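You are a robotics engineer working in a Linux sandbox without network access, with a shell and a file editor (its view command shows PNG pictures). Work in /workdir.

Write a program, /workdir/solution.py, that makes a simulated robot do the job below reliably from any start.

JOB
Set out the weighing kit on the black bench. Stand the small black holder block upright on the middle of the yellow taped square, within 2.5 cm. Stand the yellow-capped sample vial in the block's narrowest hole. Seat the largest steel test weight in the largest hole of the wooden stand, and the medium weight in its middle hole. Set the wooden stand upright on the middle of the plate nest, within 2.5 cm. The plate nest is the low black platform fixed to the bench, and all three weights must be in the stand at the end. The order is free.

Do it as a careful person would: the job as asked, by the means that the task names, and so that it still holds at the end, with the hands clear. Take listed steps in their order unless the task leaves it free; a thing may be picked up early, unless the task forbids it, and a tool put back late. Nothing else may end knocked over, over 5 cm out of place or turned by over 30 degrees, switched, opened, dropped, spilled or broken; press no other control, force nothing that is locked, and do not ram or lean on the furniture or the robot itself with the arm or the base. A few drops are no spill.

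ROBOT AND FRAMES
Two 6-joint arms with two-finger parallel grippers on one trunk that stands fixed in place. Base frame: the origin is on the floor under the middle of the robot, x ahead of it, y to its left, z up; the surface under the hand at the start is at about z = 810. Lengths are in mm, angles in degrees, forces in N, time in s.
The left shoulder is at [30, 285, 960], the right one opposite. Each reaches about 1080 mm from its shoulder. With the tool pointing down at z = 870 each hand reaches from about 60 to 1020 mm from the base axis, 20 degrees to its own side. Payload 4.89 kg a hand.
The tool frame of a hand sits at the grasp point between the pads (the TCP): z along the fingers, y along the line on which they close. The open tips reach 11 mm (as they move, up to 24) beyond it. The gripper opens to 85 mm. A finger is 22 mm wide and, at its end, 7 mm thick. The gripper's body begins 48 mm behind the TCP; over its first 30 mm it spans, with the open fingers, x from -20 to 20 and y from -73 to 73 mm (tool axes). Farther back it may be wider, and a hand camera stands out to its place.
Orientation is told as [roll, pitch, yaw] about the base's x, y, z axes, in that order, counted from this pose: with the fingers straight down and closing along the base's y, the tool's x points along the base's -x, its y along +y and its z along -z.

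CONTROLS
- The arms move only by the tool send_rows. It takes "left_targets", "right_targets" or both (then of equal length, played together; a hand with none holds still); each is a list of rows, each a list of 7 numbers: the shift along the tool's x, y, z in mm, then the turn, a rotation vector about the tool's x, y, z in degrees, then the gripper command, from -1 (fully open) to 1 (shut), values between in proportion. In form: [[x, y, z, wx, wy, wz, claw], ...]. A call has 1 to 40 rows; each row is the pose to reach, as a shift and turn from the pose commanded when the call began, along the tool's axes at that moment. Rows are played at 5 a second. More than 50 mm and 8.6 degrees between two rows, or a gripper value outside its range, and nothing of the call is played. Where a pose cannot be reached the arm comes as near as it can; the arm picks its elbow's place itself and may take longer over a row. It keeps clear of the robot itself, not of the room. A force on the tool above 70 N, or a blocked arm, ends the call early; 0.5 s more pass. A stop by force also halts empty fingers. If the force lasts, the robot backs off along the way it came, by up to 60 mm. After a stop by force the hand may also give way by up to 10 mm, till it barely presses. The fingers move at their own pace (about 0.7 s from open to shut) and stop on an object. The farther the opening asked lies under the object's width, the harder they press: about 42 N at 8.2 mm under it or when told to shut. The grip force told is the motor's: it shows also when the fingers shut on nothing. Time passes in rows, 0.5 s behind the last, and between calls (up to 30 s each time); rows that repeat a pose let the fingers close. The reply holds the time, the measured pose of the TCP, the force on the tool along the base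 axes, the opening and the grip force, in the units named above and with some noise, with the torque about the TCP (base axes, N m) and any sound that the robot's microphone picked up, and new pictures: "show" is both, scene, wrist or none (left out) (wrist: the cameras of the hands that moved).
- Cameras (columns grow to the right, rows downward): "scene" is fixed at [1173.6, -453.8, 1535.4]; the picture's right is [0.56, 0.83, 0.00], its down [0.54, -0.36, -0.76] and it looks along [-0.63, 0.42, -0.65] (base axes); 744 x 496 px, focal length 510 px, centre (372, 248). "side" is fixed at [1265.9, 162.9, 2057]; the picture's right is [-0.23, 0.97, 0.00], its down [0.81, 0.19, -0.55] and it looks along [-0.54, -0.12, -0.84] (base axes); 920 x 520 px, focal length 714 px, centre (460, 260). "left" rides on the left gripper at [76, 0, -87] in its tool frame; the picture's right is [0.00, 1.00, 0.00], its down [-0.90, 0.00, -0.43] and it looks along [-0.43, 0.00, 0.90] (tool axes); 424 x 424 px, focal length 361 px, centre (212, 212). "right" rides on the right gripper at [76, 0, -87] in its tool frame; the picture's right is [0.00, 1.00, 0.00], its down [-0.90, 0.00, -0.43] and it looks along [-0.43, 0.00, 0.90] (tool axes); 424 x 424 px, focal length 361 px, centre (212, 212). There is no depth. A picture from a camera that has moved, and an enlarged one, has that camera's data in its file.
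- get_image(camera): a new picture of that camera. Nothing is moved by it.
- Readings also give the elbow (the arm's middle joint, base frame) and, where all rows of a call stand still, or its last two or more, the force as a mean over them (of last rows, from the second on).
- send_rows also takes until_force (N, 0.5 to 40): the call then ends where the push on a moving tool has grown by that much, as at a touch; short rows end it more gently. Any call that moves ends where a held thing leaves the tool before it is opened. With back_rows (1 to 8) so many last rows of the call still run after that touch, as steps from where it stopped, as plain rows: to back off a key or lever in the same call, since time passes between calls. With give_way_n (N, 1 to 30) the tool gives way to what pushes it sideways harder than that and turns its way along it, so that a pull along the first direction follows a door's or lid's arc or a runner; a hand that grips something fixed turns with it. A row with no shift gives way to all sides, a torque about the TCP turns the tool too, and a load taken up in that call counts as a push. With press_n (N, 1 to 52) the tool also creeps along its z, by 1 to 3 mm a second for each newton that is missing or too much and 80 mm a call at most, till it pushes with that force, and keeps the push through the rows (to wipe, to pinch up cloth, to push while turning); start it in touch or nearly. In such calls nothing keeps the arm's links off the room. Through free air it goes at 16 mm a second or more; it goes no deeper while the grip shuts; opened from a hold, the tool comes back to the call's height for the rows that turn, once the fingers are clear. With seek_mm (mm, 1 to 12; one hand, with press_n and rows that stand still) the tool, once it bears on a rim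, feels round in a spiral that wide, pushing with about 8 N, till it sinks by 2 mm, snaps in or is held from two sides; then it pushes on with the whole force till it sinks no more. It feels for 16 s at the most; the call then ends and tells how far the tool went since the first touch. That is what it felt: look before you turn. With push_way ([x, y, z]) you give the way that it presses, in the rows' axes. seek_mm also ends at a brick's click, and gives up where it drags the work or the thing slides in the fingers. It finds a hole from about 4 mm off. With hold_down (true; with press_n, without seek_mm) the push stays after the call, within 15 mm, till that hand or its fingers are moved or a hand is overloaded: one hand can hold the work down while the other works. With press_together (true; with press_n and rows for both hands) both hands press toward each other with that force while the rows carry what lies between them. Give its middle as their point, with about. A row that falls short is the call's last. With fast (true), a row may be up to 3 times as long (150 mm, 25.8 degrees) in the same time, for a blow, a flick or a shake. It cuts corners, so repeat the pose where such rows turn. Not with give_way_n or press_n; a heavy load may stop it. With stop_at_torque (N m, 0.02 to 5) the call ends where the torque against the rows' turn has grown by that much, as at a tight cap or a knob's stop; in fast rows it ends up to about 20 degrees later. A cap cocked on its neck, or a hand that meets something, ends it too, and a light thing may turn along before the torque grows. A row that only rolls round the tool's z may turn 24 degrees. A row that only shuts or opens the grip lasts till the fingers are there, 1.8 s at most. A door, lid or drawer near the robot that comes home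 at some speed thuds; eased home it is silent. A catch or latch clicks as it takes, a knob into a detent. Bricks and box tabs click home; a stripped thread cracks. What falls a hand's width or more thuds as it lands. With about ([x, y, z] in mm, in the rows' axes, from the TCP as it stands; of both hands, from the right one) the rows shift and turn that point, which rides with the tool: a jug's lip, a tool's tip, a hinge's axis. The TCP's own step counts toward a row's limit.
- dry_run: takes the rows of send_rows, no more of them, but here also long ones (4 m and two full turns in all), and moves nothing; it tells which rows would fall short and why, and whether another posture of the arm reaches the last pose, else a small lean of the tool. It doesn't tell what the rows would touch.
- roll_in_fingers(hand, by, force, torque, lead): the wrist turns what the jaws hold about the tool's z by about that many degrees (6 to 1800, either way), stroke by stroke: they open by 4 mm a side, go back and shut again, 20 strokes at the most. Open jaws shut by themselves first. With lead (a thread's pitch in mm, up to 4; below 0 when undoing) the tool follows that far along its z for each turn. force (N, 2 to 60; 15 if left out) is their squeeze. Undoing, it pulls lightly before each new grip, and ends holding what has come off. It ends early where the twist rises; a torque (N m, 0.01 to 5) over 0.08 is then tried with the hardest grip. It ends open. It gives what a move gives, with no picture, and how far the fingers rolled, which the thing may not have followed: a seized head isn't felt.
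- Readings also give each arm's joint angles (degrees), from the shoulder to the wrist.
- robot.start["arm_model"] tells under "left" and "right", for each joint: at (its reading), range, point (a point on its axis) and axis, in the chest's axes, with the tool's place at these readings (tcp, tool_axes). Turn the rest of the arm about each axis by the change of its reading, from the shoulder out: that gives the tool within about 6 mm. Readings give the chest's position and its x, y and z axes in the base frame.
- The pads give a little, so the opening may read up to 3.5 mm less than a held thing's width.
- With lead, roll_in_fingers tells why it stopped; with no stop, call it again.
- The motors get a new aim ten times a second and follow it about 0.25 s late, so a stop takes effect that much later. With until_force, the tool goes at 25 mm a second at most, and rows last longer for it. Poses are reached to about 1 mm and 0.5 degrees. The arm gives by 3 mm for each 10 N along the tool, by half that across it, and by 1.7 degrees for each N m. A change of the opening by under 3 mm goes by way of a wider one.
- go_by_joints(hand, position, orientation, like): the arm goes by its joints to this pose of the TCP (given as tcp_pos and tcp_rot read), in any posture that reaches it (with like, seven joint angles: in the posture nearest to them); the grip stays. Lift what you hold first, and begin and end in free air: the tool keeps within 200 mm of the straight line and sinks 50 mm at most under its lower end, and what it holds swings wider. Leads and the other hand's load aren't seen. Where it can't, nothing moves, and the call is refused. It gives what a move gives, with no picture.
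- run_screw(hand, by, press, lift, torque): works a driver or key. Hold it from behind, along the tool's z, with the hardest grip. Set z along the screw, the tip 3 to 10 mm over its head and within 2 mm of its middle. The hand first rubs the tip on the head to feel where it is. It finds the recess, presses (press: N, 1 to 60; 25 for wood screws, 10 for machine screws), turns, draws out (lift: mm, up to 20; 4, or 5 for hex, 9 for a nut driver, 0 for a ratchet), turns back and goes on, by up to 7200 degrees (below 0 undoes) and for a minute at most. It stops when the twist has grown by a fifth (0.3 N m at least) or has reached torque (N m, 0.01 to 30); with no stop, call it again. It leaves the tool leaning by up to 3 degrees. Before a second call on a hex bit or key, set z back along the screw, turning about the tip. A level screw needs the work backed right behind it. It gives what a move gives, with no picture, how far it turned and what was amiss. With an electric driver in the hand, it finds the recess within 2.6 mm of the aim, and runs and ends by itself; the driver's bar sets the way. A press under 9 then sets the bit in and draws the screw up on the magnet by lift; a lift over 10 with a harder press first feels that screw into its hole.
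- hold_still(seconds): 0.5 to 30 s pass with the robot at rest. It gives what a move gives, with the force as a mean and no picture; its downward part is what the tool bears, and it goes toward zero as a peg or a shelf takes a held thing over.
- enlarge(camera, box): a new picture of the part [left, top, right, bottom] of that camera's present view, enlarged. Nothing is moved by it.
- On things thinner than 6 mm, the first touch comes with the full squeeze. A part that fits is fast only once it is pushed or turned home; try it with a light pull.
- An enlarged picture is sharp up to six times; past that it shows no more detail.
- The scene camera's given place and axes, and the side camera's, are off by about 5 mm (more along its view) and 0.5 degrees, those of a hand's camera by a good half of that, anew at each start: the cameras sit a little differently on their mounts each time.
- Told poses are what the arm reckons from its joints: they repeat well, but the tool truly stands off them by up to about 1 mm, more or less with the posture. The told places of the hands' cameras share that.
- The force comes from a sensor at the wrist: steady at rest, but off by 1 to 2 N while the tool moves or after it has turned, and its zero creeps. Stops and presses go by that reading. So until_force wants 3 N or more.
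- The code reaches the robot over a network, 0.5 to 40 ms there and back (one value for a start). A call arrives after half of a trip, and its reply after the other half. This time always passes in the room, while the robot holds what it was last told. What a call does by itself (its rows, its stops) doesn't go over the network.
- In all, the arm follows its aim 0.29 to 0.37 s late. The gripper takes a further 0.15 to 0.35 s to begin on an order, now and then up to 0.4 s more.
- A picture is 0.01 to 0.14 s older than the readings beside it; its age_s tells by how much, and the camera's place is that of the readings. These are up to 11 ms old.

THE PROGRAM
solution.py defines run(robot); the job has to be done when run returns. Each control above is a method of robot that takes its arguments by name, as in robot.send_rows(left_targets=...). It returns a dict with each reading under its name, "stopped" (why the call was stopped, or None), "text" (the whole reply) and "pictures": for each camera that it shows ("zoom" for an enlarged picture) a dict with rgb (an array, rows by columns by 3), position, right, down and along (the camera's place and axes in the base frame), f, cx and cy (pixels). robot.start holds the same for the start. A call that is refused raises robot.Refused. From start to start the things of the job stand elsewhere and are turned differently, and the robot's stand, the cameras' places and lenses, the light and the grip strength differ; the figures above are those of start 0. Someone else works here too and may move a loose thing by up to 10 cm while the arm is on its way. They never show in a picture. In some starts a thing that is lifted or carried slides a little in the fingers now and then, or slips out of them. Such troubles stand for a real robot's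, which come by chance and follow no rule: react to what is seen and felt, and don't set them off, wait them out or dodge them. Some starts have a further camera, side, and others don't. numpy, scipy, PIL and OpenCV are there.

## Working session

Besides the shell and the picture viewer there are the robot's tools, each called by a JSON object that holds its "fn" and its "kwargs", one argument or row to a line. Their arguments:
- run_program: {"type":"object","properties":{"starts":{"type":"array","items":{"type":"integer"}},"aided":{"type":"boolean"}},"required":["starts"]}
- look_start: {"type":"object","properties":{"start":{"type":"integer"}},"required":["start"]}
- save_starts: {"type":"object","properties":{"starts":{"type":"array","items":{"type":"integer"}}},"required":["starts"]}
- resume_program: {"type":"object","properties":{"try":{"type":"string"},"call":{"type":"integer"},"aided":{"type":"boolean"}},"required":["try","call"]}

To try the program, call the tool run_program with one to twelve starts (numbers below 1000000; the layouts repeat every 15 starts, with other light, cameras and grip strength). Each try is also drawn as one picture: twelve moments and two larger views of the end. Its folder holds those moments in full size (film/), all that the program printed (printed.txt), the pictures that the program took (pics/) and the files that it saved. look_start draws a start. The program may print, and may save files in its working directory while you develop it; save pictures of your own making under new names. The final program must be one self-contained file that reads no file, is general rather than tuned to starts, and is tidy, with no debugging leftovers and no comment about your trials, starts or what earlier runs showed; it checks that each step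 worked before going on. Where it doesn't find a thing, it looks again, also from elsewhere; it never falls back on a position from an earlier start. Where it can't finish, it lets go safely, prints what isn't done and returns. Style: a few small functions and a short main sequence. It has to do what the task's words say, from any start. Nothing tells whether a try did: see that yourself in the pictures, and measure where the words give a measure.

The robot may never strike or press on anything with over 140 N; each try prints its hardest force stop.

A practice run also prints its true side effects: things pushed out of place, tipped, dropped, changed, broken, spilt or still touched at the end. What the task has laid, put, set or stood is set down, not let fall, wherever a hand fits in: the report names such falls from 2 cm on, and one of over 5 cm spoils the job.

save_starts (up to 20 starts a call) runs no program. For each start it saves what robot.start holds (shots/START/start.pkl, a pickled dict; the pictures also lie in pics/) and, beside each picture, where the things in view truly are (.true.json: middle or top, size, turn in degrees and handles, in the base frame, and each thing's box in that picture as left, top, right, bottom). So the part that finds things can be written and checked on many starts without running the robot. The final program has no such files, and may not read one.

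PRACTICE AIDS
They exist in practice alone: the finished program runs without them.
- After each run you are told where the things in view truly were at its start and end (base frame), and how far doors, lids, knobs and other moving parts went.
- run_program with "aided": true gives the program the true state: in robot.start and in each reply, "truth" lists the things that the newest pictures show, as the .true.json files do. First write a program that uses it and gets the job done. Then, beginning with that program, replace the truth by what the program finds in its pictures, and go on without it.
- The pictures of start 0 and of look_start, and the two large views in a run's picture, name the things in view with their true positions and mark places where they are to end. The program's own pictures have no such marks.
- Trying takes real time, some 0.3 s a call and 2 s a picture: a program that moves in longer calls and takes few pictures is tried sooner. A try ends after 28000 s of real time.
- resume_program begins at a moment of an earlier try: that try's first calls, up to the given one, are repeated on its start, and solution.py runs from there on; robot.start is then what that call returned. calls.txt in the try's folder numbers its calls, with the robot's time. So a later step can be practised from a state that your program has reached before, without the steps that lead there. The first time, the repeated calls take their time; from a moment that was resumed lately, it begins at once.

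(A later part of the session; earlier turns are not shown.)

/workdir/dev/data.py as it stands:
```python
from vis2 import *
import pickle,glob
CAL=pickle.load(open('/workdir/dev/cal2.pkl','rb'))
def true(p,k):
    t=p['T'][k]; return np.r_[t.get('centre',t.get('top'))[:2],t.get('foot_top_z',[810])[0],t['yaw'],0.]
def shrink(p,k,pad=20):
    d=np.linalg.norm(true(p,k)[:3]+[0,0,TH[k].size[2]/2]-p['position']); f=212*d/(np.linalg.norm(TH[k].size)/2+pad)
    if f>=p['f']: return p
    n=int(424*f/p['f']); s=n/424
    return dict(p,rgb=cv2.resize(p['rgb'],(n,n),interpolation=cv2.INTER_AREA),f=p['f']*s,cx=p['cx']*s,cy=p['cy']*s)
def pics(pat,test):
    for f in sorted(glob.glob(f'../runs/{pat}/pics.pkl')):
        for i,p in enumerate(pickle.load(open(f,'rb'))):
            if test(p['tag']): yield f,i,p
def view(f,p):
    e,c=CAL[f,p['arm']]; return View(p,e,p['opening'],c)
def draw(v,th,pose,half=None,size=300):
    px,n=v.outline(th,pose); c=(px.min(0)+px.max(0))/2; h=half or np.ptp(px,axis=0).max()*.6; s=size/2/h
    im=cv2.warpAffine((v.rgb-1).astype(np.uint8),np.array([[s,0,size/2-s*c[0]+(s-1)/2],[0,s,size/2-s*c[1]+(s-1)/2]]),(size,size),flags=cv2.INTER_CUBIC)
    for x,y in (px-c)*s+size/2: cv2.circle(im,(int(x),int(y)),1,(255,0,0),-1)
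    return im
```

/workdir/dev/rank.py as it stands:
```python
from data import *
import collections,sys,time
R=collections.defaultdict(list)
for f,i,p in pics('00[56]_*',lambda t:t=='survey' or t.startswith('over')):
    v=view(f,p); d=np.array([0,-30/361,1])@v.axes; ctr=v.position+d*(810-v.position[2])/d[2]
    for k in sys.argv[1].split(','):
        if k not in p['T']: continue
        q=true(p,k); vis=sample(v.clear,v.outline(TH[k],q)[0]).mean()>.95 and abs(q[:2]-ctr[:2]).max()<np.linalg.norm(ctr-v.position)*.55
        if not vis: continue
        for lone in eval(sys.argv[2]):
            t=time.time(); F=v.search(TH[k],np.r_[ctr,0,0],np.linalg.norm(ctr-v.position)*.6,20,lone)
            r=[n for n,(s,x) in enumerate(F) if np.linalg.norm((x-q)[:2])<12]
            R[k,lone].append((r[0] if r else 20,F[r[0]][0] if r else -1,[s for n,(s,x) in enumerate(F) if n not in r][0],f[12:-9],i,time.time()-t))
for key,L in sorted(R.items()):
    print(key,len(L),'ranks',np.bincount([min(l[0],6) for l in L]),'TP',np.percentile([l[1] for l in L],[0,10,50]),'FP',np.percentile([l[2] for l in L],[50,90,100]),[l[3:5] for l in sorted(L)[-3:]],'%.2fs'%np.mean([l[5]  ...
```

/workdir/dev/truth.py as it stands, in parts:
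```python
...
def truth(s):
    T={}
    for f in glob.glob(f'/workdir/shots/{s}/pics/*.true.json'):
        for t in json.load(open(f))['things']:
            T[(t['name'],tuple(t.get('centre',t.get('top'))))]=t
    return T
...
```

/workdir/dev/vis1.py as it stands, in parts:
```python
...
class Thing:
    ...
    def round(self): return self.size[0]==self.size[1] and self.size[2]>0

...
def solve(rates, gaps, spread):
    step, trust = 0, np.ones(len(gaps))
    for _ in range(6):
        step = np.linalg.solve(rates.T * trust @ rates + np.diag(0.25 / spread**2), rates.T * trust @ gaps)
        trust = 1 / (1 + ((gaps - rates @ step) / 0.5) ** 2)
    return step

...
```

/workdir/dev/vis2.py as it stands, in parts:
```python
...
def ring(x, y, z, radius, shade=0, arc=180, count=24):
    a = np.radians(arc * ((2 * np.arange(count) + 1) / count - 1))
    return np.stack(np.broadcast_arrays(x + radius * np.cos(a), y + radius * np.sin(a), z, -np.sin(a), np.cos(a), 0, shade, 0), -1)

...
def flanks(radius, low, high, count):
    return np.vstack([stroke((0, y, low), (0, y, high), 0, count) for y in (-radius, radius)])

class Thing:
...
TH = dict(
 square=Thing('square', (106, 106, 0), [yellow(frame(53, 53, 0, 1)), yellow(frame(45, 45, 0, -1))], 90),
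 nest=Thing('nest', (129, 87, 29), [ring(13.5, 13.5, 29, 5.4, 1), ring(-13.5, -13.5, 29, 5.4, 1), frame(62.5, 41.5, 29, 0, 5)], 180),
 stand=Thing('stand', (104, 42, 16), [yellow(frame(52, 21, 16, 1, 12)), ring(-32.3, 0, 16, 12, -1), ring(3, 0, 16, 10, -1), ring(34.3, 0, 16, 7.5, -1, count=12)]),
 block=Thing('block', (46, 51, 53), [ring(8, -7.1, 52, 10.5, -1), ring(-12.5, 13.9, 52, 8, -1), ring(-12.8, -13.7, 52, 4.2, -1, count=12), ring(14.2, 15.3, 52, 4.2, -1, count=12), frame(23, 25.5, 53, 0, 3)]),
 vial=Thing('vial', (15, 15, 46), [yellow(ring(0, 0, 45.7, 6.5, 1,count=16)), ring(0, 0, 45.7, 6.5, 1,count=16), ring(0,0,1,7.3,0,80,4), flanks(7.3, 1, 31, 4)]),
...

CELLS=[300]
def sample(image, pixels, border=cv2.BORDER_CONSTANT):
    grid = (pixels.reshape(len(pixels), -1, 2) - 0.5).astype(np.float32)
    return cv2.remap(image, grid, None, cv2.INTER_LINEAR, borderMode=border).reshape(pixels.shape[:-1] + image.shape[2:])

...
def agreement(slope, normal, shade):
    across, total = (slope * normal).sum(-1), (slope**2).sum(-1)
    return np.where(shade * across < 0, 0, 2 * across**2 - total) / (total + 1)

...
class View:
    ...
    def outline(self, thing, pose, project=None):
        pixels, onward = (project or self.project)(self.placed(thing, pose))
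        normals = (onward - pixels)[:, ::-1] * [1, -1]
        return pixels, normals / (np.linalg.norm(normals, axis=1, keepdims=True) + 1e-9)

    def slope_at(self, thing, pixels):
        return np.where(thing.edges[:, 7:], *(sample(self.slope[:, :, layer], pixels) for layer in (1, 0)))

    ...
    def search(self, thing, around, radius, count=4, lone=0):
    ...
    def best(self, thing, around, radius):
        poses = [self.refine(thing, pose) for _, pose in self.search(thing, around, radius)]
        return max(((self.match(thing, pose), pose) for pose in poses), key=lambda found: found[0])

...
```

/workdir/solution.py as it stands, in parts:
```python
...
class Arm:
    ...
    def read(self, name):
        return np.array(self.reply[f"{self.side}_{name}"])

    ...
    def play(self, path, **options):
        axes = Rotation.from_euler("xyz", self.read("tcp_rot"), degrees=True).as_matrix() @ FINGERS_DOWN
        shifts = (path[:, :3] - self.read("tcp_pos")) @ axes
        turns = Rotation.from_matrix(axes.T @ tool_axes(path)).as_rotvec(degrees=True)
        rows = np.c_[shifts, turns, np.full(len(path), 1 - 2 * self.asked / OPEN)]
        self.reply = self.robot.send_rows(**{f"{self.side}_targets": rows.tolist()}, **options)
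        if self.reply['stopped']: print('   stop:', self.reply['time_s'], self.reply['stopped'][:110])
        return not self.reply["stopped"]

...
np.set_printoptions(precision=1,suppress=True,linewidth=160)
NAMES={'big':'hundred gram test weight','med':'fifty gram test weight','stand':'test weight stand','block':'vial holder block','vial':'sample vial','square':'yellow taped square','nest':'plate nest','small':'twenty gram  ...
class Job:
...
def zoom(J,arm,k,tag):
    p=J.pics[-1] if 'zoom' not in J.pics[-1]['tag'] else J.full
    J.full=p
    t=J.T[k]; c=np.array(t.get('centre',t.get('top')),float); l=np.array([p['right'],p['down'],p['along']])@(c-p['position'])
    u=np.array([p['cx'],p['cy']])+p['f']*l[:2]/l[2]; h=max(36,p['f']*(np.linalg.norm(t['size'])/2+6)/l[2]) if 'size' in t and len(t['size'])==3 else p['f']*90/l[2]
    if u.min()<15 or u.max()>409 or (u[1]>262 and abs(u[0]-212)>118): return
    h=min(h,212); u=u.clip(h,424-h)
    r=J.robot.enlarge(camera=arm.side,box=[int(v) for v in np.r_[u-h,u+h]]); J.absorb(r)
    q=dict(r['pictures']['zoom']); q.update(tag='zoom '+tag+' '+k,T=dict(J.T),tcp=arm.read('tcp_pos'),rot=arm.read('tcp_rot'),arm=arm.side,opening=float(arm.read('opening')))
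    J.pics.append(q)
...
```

```bash
cd /workdir/dev; sed -i 's|CELLS=\[300\]|CELLS=[90]|' vis2.py; (python3 rank.py big,med,vial "[0]" & python3 rank.py block,stand,nest "[0]"; wait)
cat > t.py <<'E'
from data import *
import json
for s in range(20):
    d=pickle.load(open(f'/workdir/shots/{s}/start.pkl','rb'))
    from truth import truth
    sq=[t['top'] for (n,_),t in truth(s).items() if n=='yellow taped square']
    v=View(d['pictures']['scene']); CELLS[0]=200
    F=v.search(TH['square'],np.array([600,0,810,0,0.]),550,2)
    print(s,sq,[(round(float(a),2),b[[0,1,3]]) for a,b in F])
for f,i,p in pics('006_*',lambda t:t=='scene'):
  for c in (90,200):
    CELLS[0]=c; F=View(p).search(TH['square'],np.array([600,0,810,0,0.]),550,2); print(true(p,'square')[:2],[(round(float(a),2),b[[0,1,3]]) for a,b in F])
E
python3 t.py
```

```text
('big', 0) 35 ranks [19 15  1] TP [0.38 0.47 0.6 ] FP [0.59 0.84 0.87] [('start19', 5), ('start16', 6), ('start15', 6)] 0.09s
('med', 0) 29 ranks [23  4  1  0  0  1] TP [0.39 0.53 0.64] FP [0.46 0.72 0.77] [('start19', 5), ('start18', 5), ('start13', 6)] 0.08s
('vial', 0) 31 ranks [31] TP [0.35 0.49 0.71] FP [0.34 0.39 0.44] [('start16', 47), ('start19', 46), ('start15', 47)] 0.11s
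('block', 0) 27 ranks [27] TP [0.52 0.6  0.68] FP [0.37 0.44 0.5 ] [('start1', 3), ('start13', 16), ('start19', 16)] 0.45s
('nest', 0) 7 ranks [7] TP [0.61 0.63 0.67] FP [0.35 0.37 0.39] [('start16', 15), ('start19', 14), ('start4', 3)] 0.38s
('stand', 0) 15 ranks [15] TP [0.63 0.69 0.74] FP [0.45 0.49 0.5 ] [('start13', 32), ('start17', 6), ('start19', 30)] 0.51s
0 [[492.0, -60.0, 810.0]] [(0.91, array([498.25, -41.25,   0.  ])), (0.22, array([492.75,  55.  ,   0.  ]))]
1 [[492.0, -10.0, 810.0]] [(0.86, array([473.5 , -13.75,   0.  ])), (0.24, array([374.5, -22. ,   0. ]))]
2 [[492.0, 40.0, 810.0]] [(0.93, array([487.25,  41.25,   0.  ])), (0.23, array([391.  ,  46.75,   0.  ]))]
3 [[492.0, 40.0, 810.0]] [(0.93, array([484.5,  38.5,   0. ])), (0.22, array([473.5, -60.5,   0. ]))]
4 [[492.0, 90.0, 810.0]] [(0.94, array([484.5,  93.5,   0. ])), (0.22, array([583.5 ,  85.25,   0.  ]))]
5 [[492.0, 190.0, 810.0]] [(0.95, array([501., 198.,   0.])), (0.22, array([600., 187.,   0.]))]
6 [[492.0, 40.0, 810.0]] [(0.94, array([492.75,  33.  ,   0.  ])), (0.22, array([498.25, -63.25,   0.  ]))]
7 [[492.0, -310.0, 810.0]] [(0.87, array([ 493.26, -320.21,    0.  ])), (0.21, array([ 483.56, -223.18,    5.  ]))]
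8 [[492.0, -60.0, 810.0]] [(0.93, array([484.5, -71.5,   0. ])), (0.22, array([479.  ,  24.75,   0.  ]))]
9 [[492.0, -10.0, 810.0]] [(0.96, array([501.  ,  -2.75,   0.  ])), (0.24, array([404.75,  -2.75,   0.  ]))]
10 [[492.0, -10.0, 810.0]] [(0.91, array([495.5,  -5.5,   0. ])), (0.22, array([490.  ,  90.75,   0.  ]))]
11 [[492.0, 40.0, 810.0]] [(0.92, array([501.,  55.,   0.])), (0.22, array([506.5 , -41.25,   0.  ]))]
12 [[492.0, -60.0, 810.0]] [(0.95, array([498.25, -60.5 ,   0.  ])), (0.22, array([492.75,  35.75,   0.  ]))]
13 [[492.0, -10.0, 810.0]] [(0.94, array([492.75, -13.75,   0.  ])), (0.22, array([503.75,  85.25,   0.  ]))]
14 [[492.0, -10.0, 810.0]] [(0.96, array([495.5, -16.5,   0. ])), (0.28, array([393.75, -38.5 ,   5.  ]))]
15 [[492.0, -60.0, 810.0]] [(0.88, array([490.  , -63.25,   0.  ])), (0.22, array([495.5,  33. ,   0. ]))]
16 [[492.0, -10.0, 810.0]] [(0.92, array([490.  ,  -2.75,   0.  ])), (0.23, array([393.75,  -8.25,  85.  ]))]
17 [[492.0, 40.0, 810.0]] [(0.91, array([484.5,  38.5,   0. ])), (0.31, array([517.5,  38.5,   0. ]))]
18 [[492.0, 40.0, 810.0]] [(0.93, array([492.75,  35.75,   0.  ])), (0.22, array([484.5, -60.5,   0. ]))]
19 [[492.0, 90.0, 810.0]] [(0.96, array([498.25,  82.5 ,   0.  ])), (0.22, array([492.75, -13.75,   0.  ]))]
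[492. -10.] [(0.88, array([496.11, -12.22,   0.  ])), (0.2, array([ 490., -110.,    0.]))]
[492. -10.] [(0.94, array([492.75, -13.75,   0.  ])), (0.22, array([591.75, -22.  ,   0.  ]))]
[492. -60.] [(0.79, array([490.  , -61.11,   0.  ])), (0.21, array([490.  ,  36.67,   0.  ]))]
[492. -60.] [(0.89, array([490.  , -63.25,   0.  ])), (0.22, array([476.25,  35.75,   0.  ]))]
[492. -10.] [(0.83, array([490.,   0.,   0.])), (0.2, array([587.78,  -6.11,   0.  ]))]
[492. -10.] [(0.93, array([490.  ,  -2.75,   0.  ])), (0.25, array([393.75, -11.  ,   0.  ]))]
[492.  40.] [(0.8, array([483.89,  36.67,   0.  ])), (0.21, array([483.89, 134.44,   0.  ]))]
[492.  40.] [(0.91, array([484.5,  38.5,   0. ])), (0.22, array([490.  , 134.75,   0.  ]))]
[492.  40.] [(0.85, array([490.  ,  36.67,   0.  ])), (0.2, array([490.  , 134.44,   0.  ]))]
[492.  40.] [(0.92, array([492.75,  35.75,   0.  ])), (0.22, array([481.75, -60.5 ,   0.  ]))]
[492.  90.] [(0.84, array([496.11,  85.56,   0.  ])), (0.21, array([593.89,  85.56,   0.  ]))]
[492.  90.] [(0.96, array([498.25,  82.5 ,   0.  ])), (0.22, array([594.5 ,  85.25,   5.  ]))]
```

```bash
cd /workdir/dev; cat > t.py <<'E'
from data import *
import collections,sys
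def W(d,h,kr,kn,arc,sn,sr=-.1,sh=.77,kz=1.2): return Thing('w',(d,d,h),[ring(0,0,h-kz,kr*d,1,count=kn), ring(0,0,sh*h,d/2+sr,1,arc,sn), ring(0,0,.5,d/2,0,80,4), flanks(d/2,.5,.77*h,4)])
def match2(self,thing,pose,tol):
    pixels, normals = self.outline(thing, pose); seen = sample(self.clear, pixels)
    a=agreement(self.slope_at(thing, pixels+np.array([-tol,0,tol])[:,None,None]*normals), normals, thing.edges[:, 6]).max(0)
    return a@seen/max(seen.sum(),.7*len(seen))
V=[(view(f,shrink(p,p['tag'].split()[-1])),p) for f,i,p in pics('006_*',lambda t:t.startswith('zoom') and t.split()[-1] in('big','med','vial'))]
k=sys.argv[1]; d,h=TH[k].size[1:]
for par in [(.4,24,90,12),(.4,16,120,20),(.41,16,120,20),(.42,16,120,20),(.41,16,120,20,0),(.41,16,120,20,-.1,.75),(.41,16,120,20,-.1,.79)]:
    th=W(d,h,*par); R=collections.defaultdict(list)
    for v,p in V:
        o=p['tag'].split()[-1]; s,q=v.best(th,true(p,o),12)
        R[p['tag'].split()[1] if o==k else 'FP'+o].append((s,match2(v,th,q,1)))
    print(k,par,*[f"{g} {np.percentile(l,100 if g[0]=='F' else 0,0)}{np.median(l,0)}" for g,l in sorted(R.items())])
E
(python3 t.py big > o1 & python3 t.py med > o2; wait; cat o1 o2)
```

```text
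big (0.4, 24, 90, 12) FPmed [0.49 0.52][0.29 0.35] FPvial [0.37 0.41][0.22 0.28] hover [0.63 0.83][0.75 0.89] over [0.56 0.77][0.57 0.82] survey [0.59 0.79][0.76 0.89]
big (0.4, 16, 120, 20) FPmed [0.34 0.44][0.26 0.34] FPvial [0.3  0.37][0.23 0.3 ] hover [0.58 0.77][0.73 0.87] over [0.6  0.78][0.68 0.84] survey [0.56 0.78][0.77 0.88]
big (0.41, 16, 120, 20) FPmed [0.36 0.44][0.26 0.34] FPvial [0.32 0.37][0.24 0.3 ] hover [0.47 0.58][0.66 0.83] over [0.6 0.8][0.68 0.87] survey [0.53 0.75][0.67 0.82]
big (0.42, 16, 120, 20) FPmed [0.37 0.45][0.26 0.33] FPvial [0.3  0.36][0.23 0.3 ] hover [0.41 0.61][0.6  0.75] over [0.62 0.73][0.65 0.78] survey [0.5  0.68][0.67 0.78]
big (0.41, 16, 120, 20, 0) FPmed [0.36 0.44][0.27 0.34] FPvial [0.32 0.36][0.24 0.3 ] hover [0.46 0.57][0.67 0.83] over [0.58 0.78][0.67 0.83] survey [0.53 0.74][0.67 0.82]
big (0.41, 16, 120, 20, -0.1, 0.75) FPmed [0.36 0.45][0.26 0.34] FPvial [0.32 0.36][0.22 0.3 ] hover [0.47 0.64][0.7  0.84] over [0.62 0.79][0.69 0.84] survey [0.59 0.75][0.67 0.83]
big (0.41, 16, 120, 20, -0.1, 0.79) FPmed [0.35 0.44][0.27 0.34] FPvial [0.32 0.36][0.23 0.29] hover [0.46 0.64][0.6  0.79] over [0.59 0.77][0.66 0.83] survey [0.54 0.69][0.61 0.78]
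med (0.4, 24, 90, 12) FPbig [0.55 0.72][0.4  0.49] FPvial [0.64 0.81][0.48 0.64] hover [0.56 0.7 ][0.76 0.87] over [0.48 0.72][0.55 0.79] survey [0.51 0.71][0.6  0.83]
med (0.4, 16, 120, 20) FPbig [0.69 0.78][0.44 0.54] FPvial [0.59 0.7 ][0.37 0.48] hover [0.53 0.72][0.75 0.88] over [0.6  0.79][0.67 0.83] survey [0.54 0.77][0.66 0.84]
med (0.41, 16, 120, 20) FPbig [0.63 0.77][0.43 0.53] FPvial [0.55 0.64][0.37 0.47] hover [0.47 0.69][0.69 0.85] over [0.62 0.81][0.68 0.85] survey [0.52 0.68][0.62 0.79]
med (0.42, 16, 120, 20) FPbig [0.61 0.74][0.43 0.53] FPvial [0.54 0.61][0.34 0.42] hover [0.5  0.63][0.68 0.8 ] over [0.62 0.74][0.65 0.77] survey [0.45 0.63][0.62 0.76]
med (0.41, 16, 120, 20, 0) FPbig [0.63 0.76][0.44 0.55] FPvial [0.55 0.63][0.37 0.45] hover [0.45 0.67][0.68 0.87] over [0.69 0.83][0.73 0.85] survey [0.4  0.64][0.62 0.8 ]
med (0.41, 16, 120, 20, -0.1, 0.75) FPbig [0.64 0.77][0.44 0.55] FPvial [0.55 0.64][0.37 0.48] hover [0.53 0.73][0.74 0.88] over [0.64 0.83][0.72 0.85] survey [0.48 0.7 ][0.63 0.81]
med (0.41, 16, 120, 20, -0.1, 0.79) FPbig [0.59 0.75][0.43 0.53] FPvial [0.56 0.64][0.36 0.46] hover [0.51 0.67][0.65 0.79] over [0.59 0.7 ][0.67 0.86] survey [0.53 0.69][0.6  0.76]
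```

```bash
cd /workdir; python3 - <<'E'
import pickle
d=pickle.load(open('shots/0/start.pkl','rb'))
m=d['arm_model']['left']
print(type(m), [ (j['at'],j['range']) for j in (m['joints'] if 'joints' in m else m)])
import numpy as np
for s in range(15):
    d=pickle.load(open(f'shots/{s}/start.pkl','rb')); print(s,d['left_tcp_pos'],d['right_tcp_pos'],end='; ')
E
grep -h "seek\|felt\|sank" runs/00*/printed.txt | head -5; head -c 900 runs/005_start5/calls.txt
```

```text
   stop: 168.6 stopped in row 3 (left hand): it sank and bears again, or is held from two sides; the commanded pose is now th
d in row 3 (left hand): it sank and bears again, or is held from two sides; the commanded pose is now the measured one
   stop: 235.8 stopped in row 3 (right hand): it sank and bears again, or is held from two sides; the commanded pose is now t
   stop: 232.8 stopped in row 3 (right hand): it sank and bears again, or is held from two sides; the commanded pose is now t
   stop: 86.8 stopped in row 3 (right hand): it sank and bears again, or is held from two sides; the commanded pose is now t
1 1.4 s send_rows
2 3.0 s send_rows
3 4.7 s send_rows
4 6.8 s send_rows
5 8.4 s send_rows
6 11.1 s send_rows
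7 13.7 s send_rows
8 13.7 s get_image
9 16.3 s send_rows
10 20.2 s send_rows
11 20.2 s get_image
12 22.7 s send_rows
13 22.7 s get_image
14 27.1 s send_rows
15 31.2 s send_rows
16 31.2 s get_image
17 34.0 s send_rows
18 34.0 s get_image
19 38.9 s send_rows
20 44.6 s send_rows
21 44.6 s get_image
22 48.0 s send_rows
23 48.0 s get_image
24 53.5 s send_rows
25 53.5 s get_image
26 59.0 s send_rows
27 62.9 s send_rows
28 62.9 s get_image
29 66.2 s send_rows
30 66.2 s get_image
31 71.8 s send_rows
32 71.8 s get_image
33 76.0 s send_rows
34 81.0 s send_rows
35 81.0 s get_image
36 82.6 s send_rows
37 85.9 s send_rows
38 87.6 s send_rows
39 87.6 s get_image
40 89.3 s send_rows
41 92.0 s send_rows
42 92.0 s get_image
43 93.5 s send_rows
44 96.7 s send_rows
45 98.1 s send_rows
46 100.2 s senTraceback (most recent call last):
  File "<stdin>", line 4, in <module>
TypeError: string indices must be integers, not 'str'
```

```bash
cd /workdir; python3 - <<'E'
import pickle
d=pickle.load(open('shots/0/start.pkl','rb'))
m=d['arm_model']['left']
print(m['at'],m['range'])
for s in range(15):
    d=pickle.load(open(f'shots/{s}/start.pkl','rb')); print(s,d['left_tcp_pos'],d['right_tcp_pos'],end='; ')
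E
```

```text
[12.53, 4.04, 0.0, 98.28, 102.25, 90.09, 12.49] [[-170.0, 170.0], [-95.0, 112.0], [0.0, 0.0], [2.0, 164.0], [-66.0, 273.0], [-170.0, 170.0], [-175.0, 175.0]]
0 [531.2, 178.2, 1058.1] [527.9, -286.1, 1084.8]; 1 [599.0, 263.2, 1048.5] [532.4, -298.0, 1084.4]; 2 [655.3, 410.2, 1055.9] [586.0, -198.7, 1148.8]; 3 [605.2, 203.0, 1094.8] [525.1, -196.5, 1137.1]; 4 [643.2, 384.0, 1099.9] [576.1, -191.4, 1152.4]; 5 [490.7, 395.3, 1055.3] [624.1, -140.4, 1065.9]; 6 [625.0, 362.3, 1069.9] [538.3, -155.4, 1140.1]; 7 [473.7, -25.5, 1130.2] [456.1, -525.6, 1068.8]; 8 [531.2, 178.5, 1080.0] [485.6, -280.1, 1084.3]; 9 [586.8, 192.9, 1047.7] [601.7, -289.9, 1105.6]; 10 [669.8, 207.1, 1051.5] [623.7, -254.2, 1064.2]; 11 [540.1, 325.9, 1095.8] [535.1, -164.9, 1047.5]; 12 [538.0, 156.2, 1096.2] [597.1, -488.6, 1054.6]; 13 [657.0, 361.3, 1088.0] [539.9, -151.9, 1130.1]; 14 [533.4, 172.0, 1090.8] [547.3, -320.9, 1114.7]; 
```

```bash
cd /workdir/dev; cat > main.py <<'E'
"""Sets out the weighing kit: weights into the stand, stand onto the nest, block onto the square, vial into the block.

A pose is [x, y, z, yaw, tilt] in the base frame (mm, degrees): of the TCP for a hand, of the foot's middle for a thing.
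Things are found by fitting their edges to the pictures of the hand cameras.
"""
import functools
import itertools
from dataclasses import dataclass, replace

import cv2
import numpy as np
from scipy import ndimage
from scipy.spatial.transform import Rotation

BENCH = 810.0
OPEN = 85.0
LIFT = 72.0
UP = np.array([0.0, 0.0, 1.0])
FINGERS_DOWN = np.diag([-1.0, 1.0, -1.0])
CAMERA = np.array([76.0, 0.0, -87.0])

# Keep-out boxes of the bench's fixed equipment, from the taped square: x, y, half length, half width, height, yaw.
EQUIPMENT = [
    (217, -332, 48, 84, 340, 0),  # plate hotel
    (366, 173, 41, 19, 130, 0), (359, 173, 28, 12, 177, 0), (475, 122, 85, 16, 48, -55),  # vial clamp and hoses
    (250, 620, 125, 230, 115, 0),  # control panel
    (800, -120, 150, 110, 45, 0), (790, -335, 180, 130, 340, 0), (850, -90, 150, 120, 450, 0),  # balance
    (800, 130, 130, 110, 130, 0), (590, 55, 80, 20, 22, 0),  # shaker and lead
]


class Trouble(Exception):
    """A step did not work out."""


# ---------------------------------------------------------------- poses

def turn(yaw, tilt=0.0):
    return Rotation.from_euler("yz", np.stack(np.broadcast_arrays(tilt, yaw), -1), degrees=True).as_matrix()


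def tool_axes(pose):
    return turn(pose[..., 3], pose[..., 4]) @ FINGERS_DOWN


def attached(pose, local):
    """A pose given in a thing's frame, in the base frame. On a lying thing the local yaw has to be 180."""
    return np.r_[pose[:3] + turn(*pose[3:]) @ local[:3], (pose[3] + local[3] + 180) % 360 - 180, local[4] - pose[4]]


def raised(pose, mm):
    return pose + [0, 0, mm, 0, 0]


def hovering(pose):
    """The pose from which the fingers slide down over a thing."""
    return pose + np.r_[-60 * tool_axes(pose)[:2, 2], 60, 0, 0]


def viewing(point, distance, yaw, tilt):
    """The hand's pose that shows a point in the part of the picture that the fingers leave free."""
    return np.r_[point[:3] - turn(yaw, tilt) @ FINGERS_DOWN @ (CAMERA + distance * turn(0, -15) @ UP), yaw, tilt]


def apart(a, b):
    return np.linalg.norm(a[:3] - b[:3])


def steps(corners, mm=30.0, degrees=7.0):
    """Short steps along a way; the last pose comes twice so that the arm settles."""
    path = []
    for a, b in zip(corners, corners[1:]):
        count = max(apart(a, b) / mm, np.linalg.norm((b - a)[3:]) / degrees)
        path.extend(np.linspace(a, b, int(np.ceil(count)) + 1)[1:])
    return np.array(path + [corners[-1]])


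# ---------------------------------------------------------------- things
# An edge point is x, y, z, its direction, its shade (1 brighter inside, -1 darker, 0 either) and 1 if seen by its yellow.

def ring(x, y, z, radius, shade, count, arc=180):
    angles = np.radians(arc * ((2 * np.arange(count) + 1) / count - 1))
    return [(x + radius * c, y + radius * s, z, -s, c, 0, shade, 0) for c, s in zip(np.cos(angles), np.sin(angles))]


def stroke(a, b, shade, count):
    way = np.subtract(b, a) / np.linalg.norm(np.subtract(b, a))
    return [(*point, *way, shade, 0) for point in np.linspace(a, b, count + 2)[1:-1]]


def frame(x, y, z, shade, count):
    corners = [(x, y, z), (-x, y, z), (-x, -y, z), (x, -y, z)]
    return [edge for i in range(4) for edge in stroke(corners[i - 1], corners[i], shade, count)]


def flanks(radius, low, high, count):
    return [edge for y in (-radius, radius) for edge in stroke((0, y, low), (0, y, high), 0, count)]


def yellow(edges):
    return [(*edge[:7], 1) for edge in edges]


@dataclass(eq=False)
class Thing:
    name: str
    size: tuple
    edges: list
    lying_edges: list = None  # round things only
    base: "Thing" = None  # what it belongs on or in; the square and the nest are fixed and have none
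    seat: tuple = (0, 0, 0)  # where its foot belongs, in the frame of the base
    within: float = 3.0  # how far from the seat it may be seen and still count as placed
    hold: tuple = (0, 0, 0)  # where the finger tips go, in its own frame

    @property
    def round(self):
        return self.lying_edges is not None

    @property
    def depth(self):
        return self.base.size[2] - self.seat[2]

    def box(self, pose):
        middle = pose[:3] + turn(*pose[3:]) @ UP * self.size[2] / 2
        half = abs(turn(0, pose[4])) @ self.size / 2 + 2
        return (*middle[:2], *half[:2], middle[2] + half[2], pose[3])


def weight(name, width, height, along, tips):
    radius, shoulder = width / 2, 0.76 * height
    upright = (ring(0, 0, height - 1.2, 0.8 * radius, 1, 16) + ring(0, 0, shoulder, radius, 1, 20, 120)
               + ring(0, 0, 0.5, radius, 0, 4, 80) + flanks(radius, 0, shoulder, 4))
    lying = (flanks(radius, 0, shoulder, 6) + ring(0, 0, 0.3, radius, 0, 6, 60) + ring(0, 0, shoulder, radius, 0, 6, 60)
             + ring(0, 0, height - 1.2, 0.8 * radius, 0, 6, 60))
    return Thing(name, (width, width, height), upright, lying, STAND, (along, 0, 6), hold=(0, 0, tips))


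SQUARE = Thing("taped square", (106, 106, 0), yellow(frame(53, 53, 0, 1, 8) + frame(45, 45, 0, -1, 8)))
NEST = Thing("plate nest", (129, 87, 29),
             ring(13.5, 13.5, 29, 5.4, 1, 24) + ring(-13.5, -13.5, 29, 5.4, 1, 24) + frame(62.5, 41.5, 29, 0, 5))
STAND = Thing("wooden stand", (104, 42, 16),
              yellow(frame(52, 21, 16, 1, 12)) + ring(-32.3, 0, 16, 12, -1, 16) + ring(3, 0, 16, 10, -1, 16)
              + ring(-32.3, 0, 43.8, 8.8, 0, 8) + ring(3, 0, 34.8, 7.2, 0, 8) + ring(34.3, 0, 27.8, 5.2, 0, 8),
              base=NEST, seat=(0, 0, 29), within=8, hold=(-10, 0, 3))
BLOCK = Thing("holder block", (46, 51, 53),
              ring(8, -7.1, 52, 10.5, -1, 24) + ring(-12.5, 13.9, 52, 8, -1, 24) + ring(-12.8, -13.7, 52, 4.2, -1, 12)
              + ring(14.2, 15.3, 52, 4.2, -1, 12) + frame(23, 25.5, 53, 0, 3),
              base=SQUARE, within=15, hold=(0, 0, 20))
VIAL_EDGES = ring(0, 0, 45.7, 6.5, 1, 16) + ring(0, 0, 1, 7.3, 0, 4, 80) + flanks(7.3, 1, 31, 4)
VIAL = Thing("sample vial", (15, 15, 46), VIAL_EDGES + yellow(ring(0, 0, 45.7, 6.5, 1, 16)),
             flanks(7.3, 1, 31, 6) + ring(0, 0, 0.5, 7, 0, 4, 60)
             + yellow(flanks(6.7, 39, 46, 3) + ring(0, 0, 39, 6.7, 0, 6, 60) + ring(0, 0, 46, 6.7, 0, 6, 60)),
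             base=BLOCK, seat=(-12.5, 13.9, 25), hold=(0, 0, 27))
LARGE = weight("largest weight", 22, 39, -32.3, 13)
MEDIUM = weight("medium weight", 18, 30, 3, 12)
SMALL = weight("small weight", 13, 23, 34.3, 11)
OTHER_VIAL = replace(VIAL, name="other vial", edges=VIAL_EDGES)
KIT = [LARGE, MEDIUM, SMALL, STAND, BLOCK, VIAL]


# ---------------------------------------------------------------- seeing

def sample(image, pixels, border=cv2.BORDER_CONSTANT):
    grid = (pixels.reshape(len(pixels), -1, 2) - 0.5).astype(np.float32)
    return cv2.remap(image, grid, None, cv2.INTER_LINEAR, borderMode=border).reshape(pixels.shape[:-1] + image.shape[2:])


def slopes(layers):
    return np.stack([ndimage.gaussian_filter(layers, (1, 1, 0), order) for order in ((0, 1, 0), (1, 0, 0))], -1)


def agreement(slope, normal, shade):
    """Near 1 where a clear edge runs as expected, near -1 where one crosses it, 0 where there is none."""
    across = slope[..., 0] * normal[..., 0] + slope[..., 1] * normal[..., 1]
    total = slope[..., 0] ** 2 + slope[..., 1] ** 2
    return np.where(shade * across < 0, 0, 2 * across**2 - total) / (total + 1)


def fit(gaps, spread):
    """The small change that closes the gaps best, ignoring outliers; spread is how large each part is likely to be."""
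    now = gaps(np.zeros(len(spread)))
    rates = np.array([now - gaps(0.01 * unit) for unit in np.eye(len(spread))]).T / 0.01
    trust = np.ones(len(now))
    for _ in range(8):
        change = np.linalg.solve(rates.T * trust @ rates + np.diag(np.power(spread, -2.0)), rates.T * trust @ now)
        trust = 1 / (1 + (2 * (now - rates @ change)) ** 2)
    return change


class View:
    """A picture, as brightness and yellowness, with its camera."""

    def __init__(self, picture, mount_error=np.zeros(6), opening=None, cast=None):
        self.picture, self.focal, self.centre = picture, picture["f"], np.array([picture["cx"], picture["cy"]])
        self.correct(mount_error)
        rgb = picture["rgb"].astype(np.float32) + 1
        self.cast = np.median(rgb / rgb.mean(2, keepdims=True), (0, 1)) if cast is None else cast
        red, green, blue = (rgb / self.cast).transpose(2, 0, 1)
        layers = np.dstack([rgb.mean(2), (np.minimum(red, green) - blue).clip(0)])
        contrast = np.linalg.norm(slopes(layers), axis=3)
        self.layers = layers / np.maximum(3 * np.median(contrast, (0, 1)), np.float32([1, 3]))
        self.slope = slopes(self.layers)
        self.clear = np.ones_like(red)
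        if opening is not None:
            down, aside = (np.indices(red.shape) - self.centre[::-1, None, None]) / self.focal
            self.clear[(down > 0.12) & (abs(aside) > 0.32) if opening > 80 else down > 0.045] = 0
        self.busy = cv2.GaussianBlur(self.clear * (contrast[..., 0] > 10), (0, 0), 8)

    def correct(self, mount_error):
        axes = np.array([self.picture[name] for name in ("right", "down", "along")])
        self.position = self.picture["position"] + mount_error[:3] @ axes
        self.axes = Rotation.from_rotvec(mount_error[3:], degrees=True).as_matrix() @ axes

    def project(self, points):
        local = (points - self.position) @ self.axes.T
        return self.centre + self.focal * local[..., :2] / local[..., 2:].clip(1)

    def outline(self, thing, pose, project=None):
        """Where the thing's edges fall in the picture, their normals there, and the edges in the base frame."""
        edges, axes = np.array(thing.lying_edges if pose[4] else thing.edges), turn(*pose[3:])
        if thing.round:
            x, y, _ = (self.position - pose[:3]) @ axes
            axes = axes @ turn(np.degrees(np.arctan2(y, x)))
        edges[:, :3] = pose[:3] + edges[:, :3] @ axes.T
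        pixels, onward = (project or self.project)(np.array([edges[:, :3], edges[:, :3] + 0.1 * edges[:, 3:6] @ axes.T]))
        normals = (onward - pixels)[:, ::-1] * [1, -1]
        return pixels, normals / (np.linalg.norm(normals, axis=1, keepdims=True) + 1e-9), edges

    def shows(self, thing, pose):
        return sample(self.clear, self.outline(thing, pose)[0]).mean() > 0.8

    def slope_at(self, edges, pixels):
        return np.where(edges[:, 7:], sample(self.slope[:, :, 1], pixels), sample(self.slope[:, :, 0], pixels))

    def match(self, thing, pose):
        """How much of the thing's outline the picture bears out, up to 1."""
        pixels, normals, edges = self.outline(thing, pose)
        slope = self.slope_at(edges, np.array([pixels - normals, pixels, pixels + normals]))
        seen = sample(self.clear, pixels)
        return agreement(slope, normals, edges[:, 6]).max(0) @ seen / max(seen.sum(), 0.8 * len(seen))

    def snap(self, thing, pose, reach):
        """Finds the picture's edges near the outline; returns a function that tells how far a pose is off them."""
        pixels, normals, edges = self.outline(thing, pose)
        offsets, shade = np.linspace(-reach, reach, 21)[:, None], edges[:, 6]

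        def across(shift):
            return (self.slope_at(edges, pixels + shift[..., None] * normals) * normals).sum(2)

        def gaps(other, bloom=0.0):
            return trust * (((pixels - self.outline(thing, other)[0]) * normals).sum(1) + best + bloom * shade)

        strength = np.where(shade, (shade * across(offsets)).clip(0), abs(across(offsets)))
        best = offsets[(strength * (1 - 0.5 * (offsets / reach) ** 2)).argmax(0), 0]
        before, peak, after = across(best + [[-1], [0], [1]])
        best += ((after - before) / (4 * peak - 2 * before - 2 * after + 1e-9)).clip(-0.7, 0.7)
        trust = sample(self.clear, pixels) * strength.max(0) / np.hypot(strength.max(0), 2)
        return gaps

    def refine(self, thing, pose):
        free = np.eye(5)[[0, 1, 3]]
        for reach in (3, 2, 1.5):
            gaps = self.snap(thing, pose, reach)
            pose = pose + fit(lambda change: gaps(pose + change @ free), [5, 5, 5]) @ free
        return pose

    def search(self, thing, around, radius, count):
        """The likeliest poses near a given one, with scores: slides the outline over a plan view at the thing's top."""
        grain = apart(self.position, around) / self.focal
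        cell = max(grain, thing.size[0] / 60, radius / 90)
        level = around[2] + (0 if around[4] else thing.size[2])
        inner, rim = int(radius / cell), int(np.linalg.norm(thing.size) / cell)
        ticks = cell * np.arange(-inner - rim, inner + rim + 1)
        pixels = self.project(np.stack(np.broadcast_arrays(around[0] + ticks, around[1] - ticks[:, None], level), -1))
        plan = sample(cv2.GaussianBlur(self.layers, (0, 0), 0.5 * cell / grain), pixels, cv2.BORDER_REPLICATE)
        slope = slopes(plan) * sample(self.clear, pixels)[..., None, None] / 2

        def flatten(points):
            rays = points - self.position
            return (self.position + rays * (level - self.position[2]) / rays[..., 2:] - around[:3])[..., :2] * [1, -1] / cell

        @functools.cache
        def response(shade, layer, angle):
            return agreement(slope[:, :, int(layer)], np.float32([np.cos(angle), np.sin(angle)]), np.float32(shade))

        yaws = [around[3]] if thing.round and not around[4] else range(0, 360, 5)
        scores = np.zeros((len(yaws), 2 * inner + 1, 2 * inner + 1), np.float32)
        for score, yaw in zip(scores, yaws):
            cells, normals, edges = self.outline(thing, np.r_[around[:3], yaw, around[4]], flatten)
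            cells = cells.round().astype(int).clip(-rim, rim) + rim
            angles = np.round(np.arctan2(normals[:, 1], normals[:, 0]) * 12 / np.pi) * np.pi / 12
            parallax = abs(edges[:, 2] - level) * radius / (self.position[2] - level)
            usable = np.flatnonzero((parallax < 2 * cell) | bool(around[4]))
            for (x, y), angle, edge in zip(cells[usable], angles[usable], edges[usable]):
                score += response(*edge[6:], angle)[y:y + len(score), x:x + len(score)]
            score /= len(usable)
        peaks = np.argwhere(scores == ndimage.maximum_filter(scores, 7, mode="wrap"))
        return [(scores[k, i, j], np.r_[around[:3] + [cell * (j - inner), cell * (inner - i), 0], yaws[k], around[4]])
                for k, i, j in peaks[np.argsort(-scores[tuple(peaks.T)])[:count]]]

    def measure(self, thing, around, radius):
        """The best match and its exact pose near a given one."""
        poses = [self.refine(thing, pose) for _, pose in self.search(thing, around, radius, 3)]
        return max(((self.match(thing, pose), pose) for pose in poses), key=lambda found: found[0])


def mount_error(views, poses):
    """The camera's shift and turn on its mount that make several views of the taped square agree."""
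    poses = [pose - [0, 0, 0, 90 * round((pose[3] - poses[0][3]) / 90), 0] for pose in poses]
    first = poses[0]

    def square(state):
        for view in views:
            view.correct(state[:6])
        return first + [state[6], state[7], 0, state[8], 0]

    for reach in (6, 3, 2):
        snaps = [view.snap(SQUARE, pose, reach) for view, pose in zip(views, poses)]
        state = fit(lambda x: np.concatenate([gaps(square(x), x[9]) for gaps in snaps]), [3, 3, 3, 0.3, 0.3, 0.3, 20, 20, 5, 1])
        poses = [square(state)] * len(views)
    return state[:6]


# ---------------------------------------------------------------- moving

def tip_reach(opening):
    return np.interp(opening, [0, 20, 35, 55, 70, 85], [24.3, 24.5, 23.4, 20.3, 16.5, 11.2])


def hand_balls(poses, opening, load=()):
    """Balls (x, y, z, radius) that cover the fingers, the gripper, its camera and its load at each pose."""
    half, tip = opening / 2, tip_reach(opening)
    balls = [(0, 0, -85, 40), (0, 0, -120, 45), (-45, 0, -85, 28), (80, 0, -98, 27), *load]
    for s in (-1, 1):
        balls += [(x, s * (half + 4), tip - back, 5) for x in (-6, 6) for back in (5, 14)]
        balls += [(0, s * (half + 7), tip - 28, 13), (0, s * (half + 17), tip - 48, 17), (0, s * 55, -68, 21)]
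    balls = np.repeat([balls], len(poses), 0)
    balls[..., :3] = poses[:, None, :3] + balls[..., :3] @ tool_axes(poses).transpose(0, 2, 1)
    return balls


def arm_balls(side, poses):
    """Balls that cover the arm's links at each pose, and whether its reach and its wrist's range allow the pose."""
    sign = 1 if side == "right" else -1
    base, axes = np.array([60.0, -420.0 * sign, 960.0]), tool_axes(poses)
    along = axes[:, :, 2]
    wrist = poses[:, :3] - 242 * along - base
    heading = np.arctan2(wrist[:, 1], wrist[:, 0]) - sign * np.arcsin(134 / np.hypot(*wrist.T[:2]).clip(134))
    ahead = np.stack([np.cos(heading), np.sin(heading), 0 * heading], -1)
    inward = sign * np.cross(UP, ahead)
    link = sign * np.cross(along, inward)
    link /= np.linalg.norm(link, axis=1, keepdims=True)
    knuckle = wrist - 100 * link
    out, up = (knuckle * ahead).sum(1), knuckle[:, 2]
    span = np.hypot(out, up)
    rise = np.arctan2(up, out) + np.arccos(((425**2 + span**2 - 392**2) / (850 * span)).clip(-1, 1))
    elbow = 425 * (np.cos(rise)[:, None] * ahead + np.sin(rise)[:, None] * UP)
    fits = (span < 808) & (span > 150) & (out > 0) & ((axes[:, :, 0] * link).sum(1) < np.cos(np.radians(9)))
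    links = [(138 * inward, elbow + 138 * inward, 58, 8), (elbow, elbow + 140 * inward, 63, 3),
             (0 * inward, 160 * inward, 68, 3), (elbow + 7 * inward, knuckle - 127 * inward, 50, 11),
             (knuckle - 147 * inward, knuckle, 50, 5), (knuckle, wrist + 10 * link, 50, 3),
             (wrist - 20 * along, wrist + 90 * along, 48, 4)]
    balls = [np.c_[base + point, np.full(len(a), radius)] for a, b, radius, count in links for point in np.linspace(a, b, count)]
    return np.stack(balls, 1), fits


def box_gap(balls, boxes):
    x, y, half_length, half_width, top, yaw = np.array(boxes, float).T
    dx, dy, c, s = balls[..., 0:1] - x, balls[..., 1:2] - y, np.cos(np.radians(yaw)), np.sin(np.radians(yaw))
    outside = np.stack([abs(c * dx + s * dy) - half_length, abs(c * dy - s * dx) - half_width, balls[..., 2:3] - top])
    return (np.linalg.norm(outside.clip(0), axis=0) + outside.max(0).clip(None, 0) - balls[..., 3:]).min((1, 2))


def ball_gap(a, b):
    a, b = a[:, :, None], b[:, None]
    return (np.linalg.norm(a[..., :3] - b[..., :3], axis=-1) - a[..., 3] - b[..., 3]).min((1, 2))


def ways(start, goal):
    """Ways from one pose to another, the shortest first: straight, over the top, or round by a point near the trunk."""
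    found = []
    for end in (goal + [0, 0, 0, wrap, 0] for wrap in (-360, 0, 360) if abs(goal[3] + wrap - start[3]) < 350):
        for z in max(start[2], end[2]) + np.array([0, 20, 45, 90, 180]):
            a, b = raised(start, z - start[2]), raised(end, z - end[2])
            found += [[start, end], [start, a, b, end], [start, a, end], [start, b, end]]
            for x, aside, share in itertools.product((330, 450, 570), (-200, -100, 0, 100, 200), (0, 0.5, 1)):
                via = np.r_[x, (a[1] + b[1]) / 2 + aside, z, a[3:] + share * (b - a)[3:]]
                found += [[start, via, end], [start, a, via, b, end]]
    return sorted(found, key=lambda way: np.linalg.norm(np.diff(way, axis=0) * [1, 1, 1, 2, 2], axis=1).sum())


class Arm:
    def __init__(self, robot, side):
        self.robot, self.side, self.reply, self.other = robot, side, robot.start, None
        self.rest = np.array([420, 400 if side == "left" else -400, 1330, 0, 0.0])
        self.asked, self.load, self.mount_error = OPEN, [], np.zeros(6)

    def read(self, name):
        return np.array(self.reply[f"{self.side}_{name}"])

    @property
    def pose(self):
        return np.r_[self.read("tcp_pos"), self.read("tcp_rot")[[2, 1]]]

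    def holds(self, width):
        return abs(self.read("opening") - width) < 0.13 * width

    def view(self):
        picture = self.robot.get_image(camera=self.side)["pictures"][self.side]
        return View(picture, self.mount_error, self.read("opening"))

    def close_up(self, view, thing, pose):
        middle = pose[:3] + turn(*pose[3:]) @ UP * thing.size[2] / 2
        side = len(view.clear)
        half = min(side / 2, view.focal * (np.linalg.norm(thing.size) / 2 + 20) / apart(middle, view.position))
        centre = view.project(middle).clip(half, side - half)
        reply = self.robot.enlarge(camera=self.side, box=[int(edge) for edge in np.r_[centre - half, centre + half]])
        return View(reply["pictures"]["zoom"], self.mount_error, self.read("opening"), view.cast)

    def room(self, poses, boxes, opening=None):
        """The least distance from the boxes and from the robot itself at each pose; -inf where it can't be reached."""
        arm, fits = arm_balls(self.side, poses)
        hand = hand_balls(poses, opening or self.read("opening"), self.load)
        both, parked = np.hstack([arm, hand]), arm_balls(self.other.side, self.other.rest[None])[0]
        return np.where(fits, np.min([box_gap(both, boxes), ball_gap(both, parked), ball_gap(hand, arm[:, :22])], 0), -np.inf)

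    def follow(self, path, **options):
        """Plays the poses; returns whether that went without a stop."""
        for part in np.split(path, range(40, len(path), 40)):
            axes = Rotation.from_euler("xyz", self.read("tcp_rot"), degrees=True).as_matrix() @ FINGERS_DOWN
            shifts = (part[:, :3] - self.read("tcp_pos")) @ axes
            turns = Rotation.from_matrix(axes.T @ tool_axes(part)).as_rotvec(degrees=True)
            rows = np.c_[shifts, turns, np.full(len(part), 1 - 2 * self.asked / OPEN)]
            self.reply = self.robot.send_rows(**{f"{self.side}_targets": rows.tolist()}, **options)
            if self.reply["stopped"]:
                return False
        return True

    def line(self, goal, mm, **options):
        start = self.pose
        start[3] += 360 * np.round((goal[3] - start[3]) / 360)
        return self.follow(steps([start, goal], mm), **options)

    def travel(self, goal, boxes):
        need = min(4, *self.room(np.array([self.pose, goal]), boxes) - 1)
        way = next((way for way in ways(self.pose, goal) if self.room(steps(way, 12), boxes).min() > need), None)
        if way is None:
            raise Trouble(f"the {self.side} arm has no clear way")
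        if not self.follow(steps(way)) or apart(self.pose, goal) > 6:
            raise Trouble(f"the {self.side} arm was stopped on its way")

    def grip(self, opening):
        self.asked = min(OPEN, opening)
        self.reply = self.robot.send_rows(**{f"{self.side}_targets": [[0] * 6 + [1 - 2 * self.asked / OPEN]] * 2})

    def let_go(self, width):
        self.grip(width + 16)
        self.line(hovering(self.pose), 10)
        self.load = []
        self.grip(OPEN)


# ---------------------------------------------------------------- the job

def grasps(thing, pose):
    """Ways to hold a thing: a cost, the TCP's pose in the thing's frame, and the width between the pads."""
    if pose[4]:
        yield 0, np.r_[turn(180, 55) @ [11, 0, tip_reach(thing.size[0])] + [thing.size[0] / 2 - 2, 0, 22], 180, 55], thing.size[0]
        return
    skews = (0, -10, 10, -20, 20) if thing is BLOCK else (0,)
    tilts = {STAND: (0,), BLOCK: (0, 15, 25, 35, 45, 55, 65, -15, -25, -35)}.get(thing, (0, 15, -15, 30, -30))
    for yaw, skew, tilt in itertools.product(range(0, 360, {STAND: 180, BLOCK: 90}.get(thing, 15)), skews, tilts):
        width = thing.size[yaw % 180 == 0]
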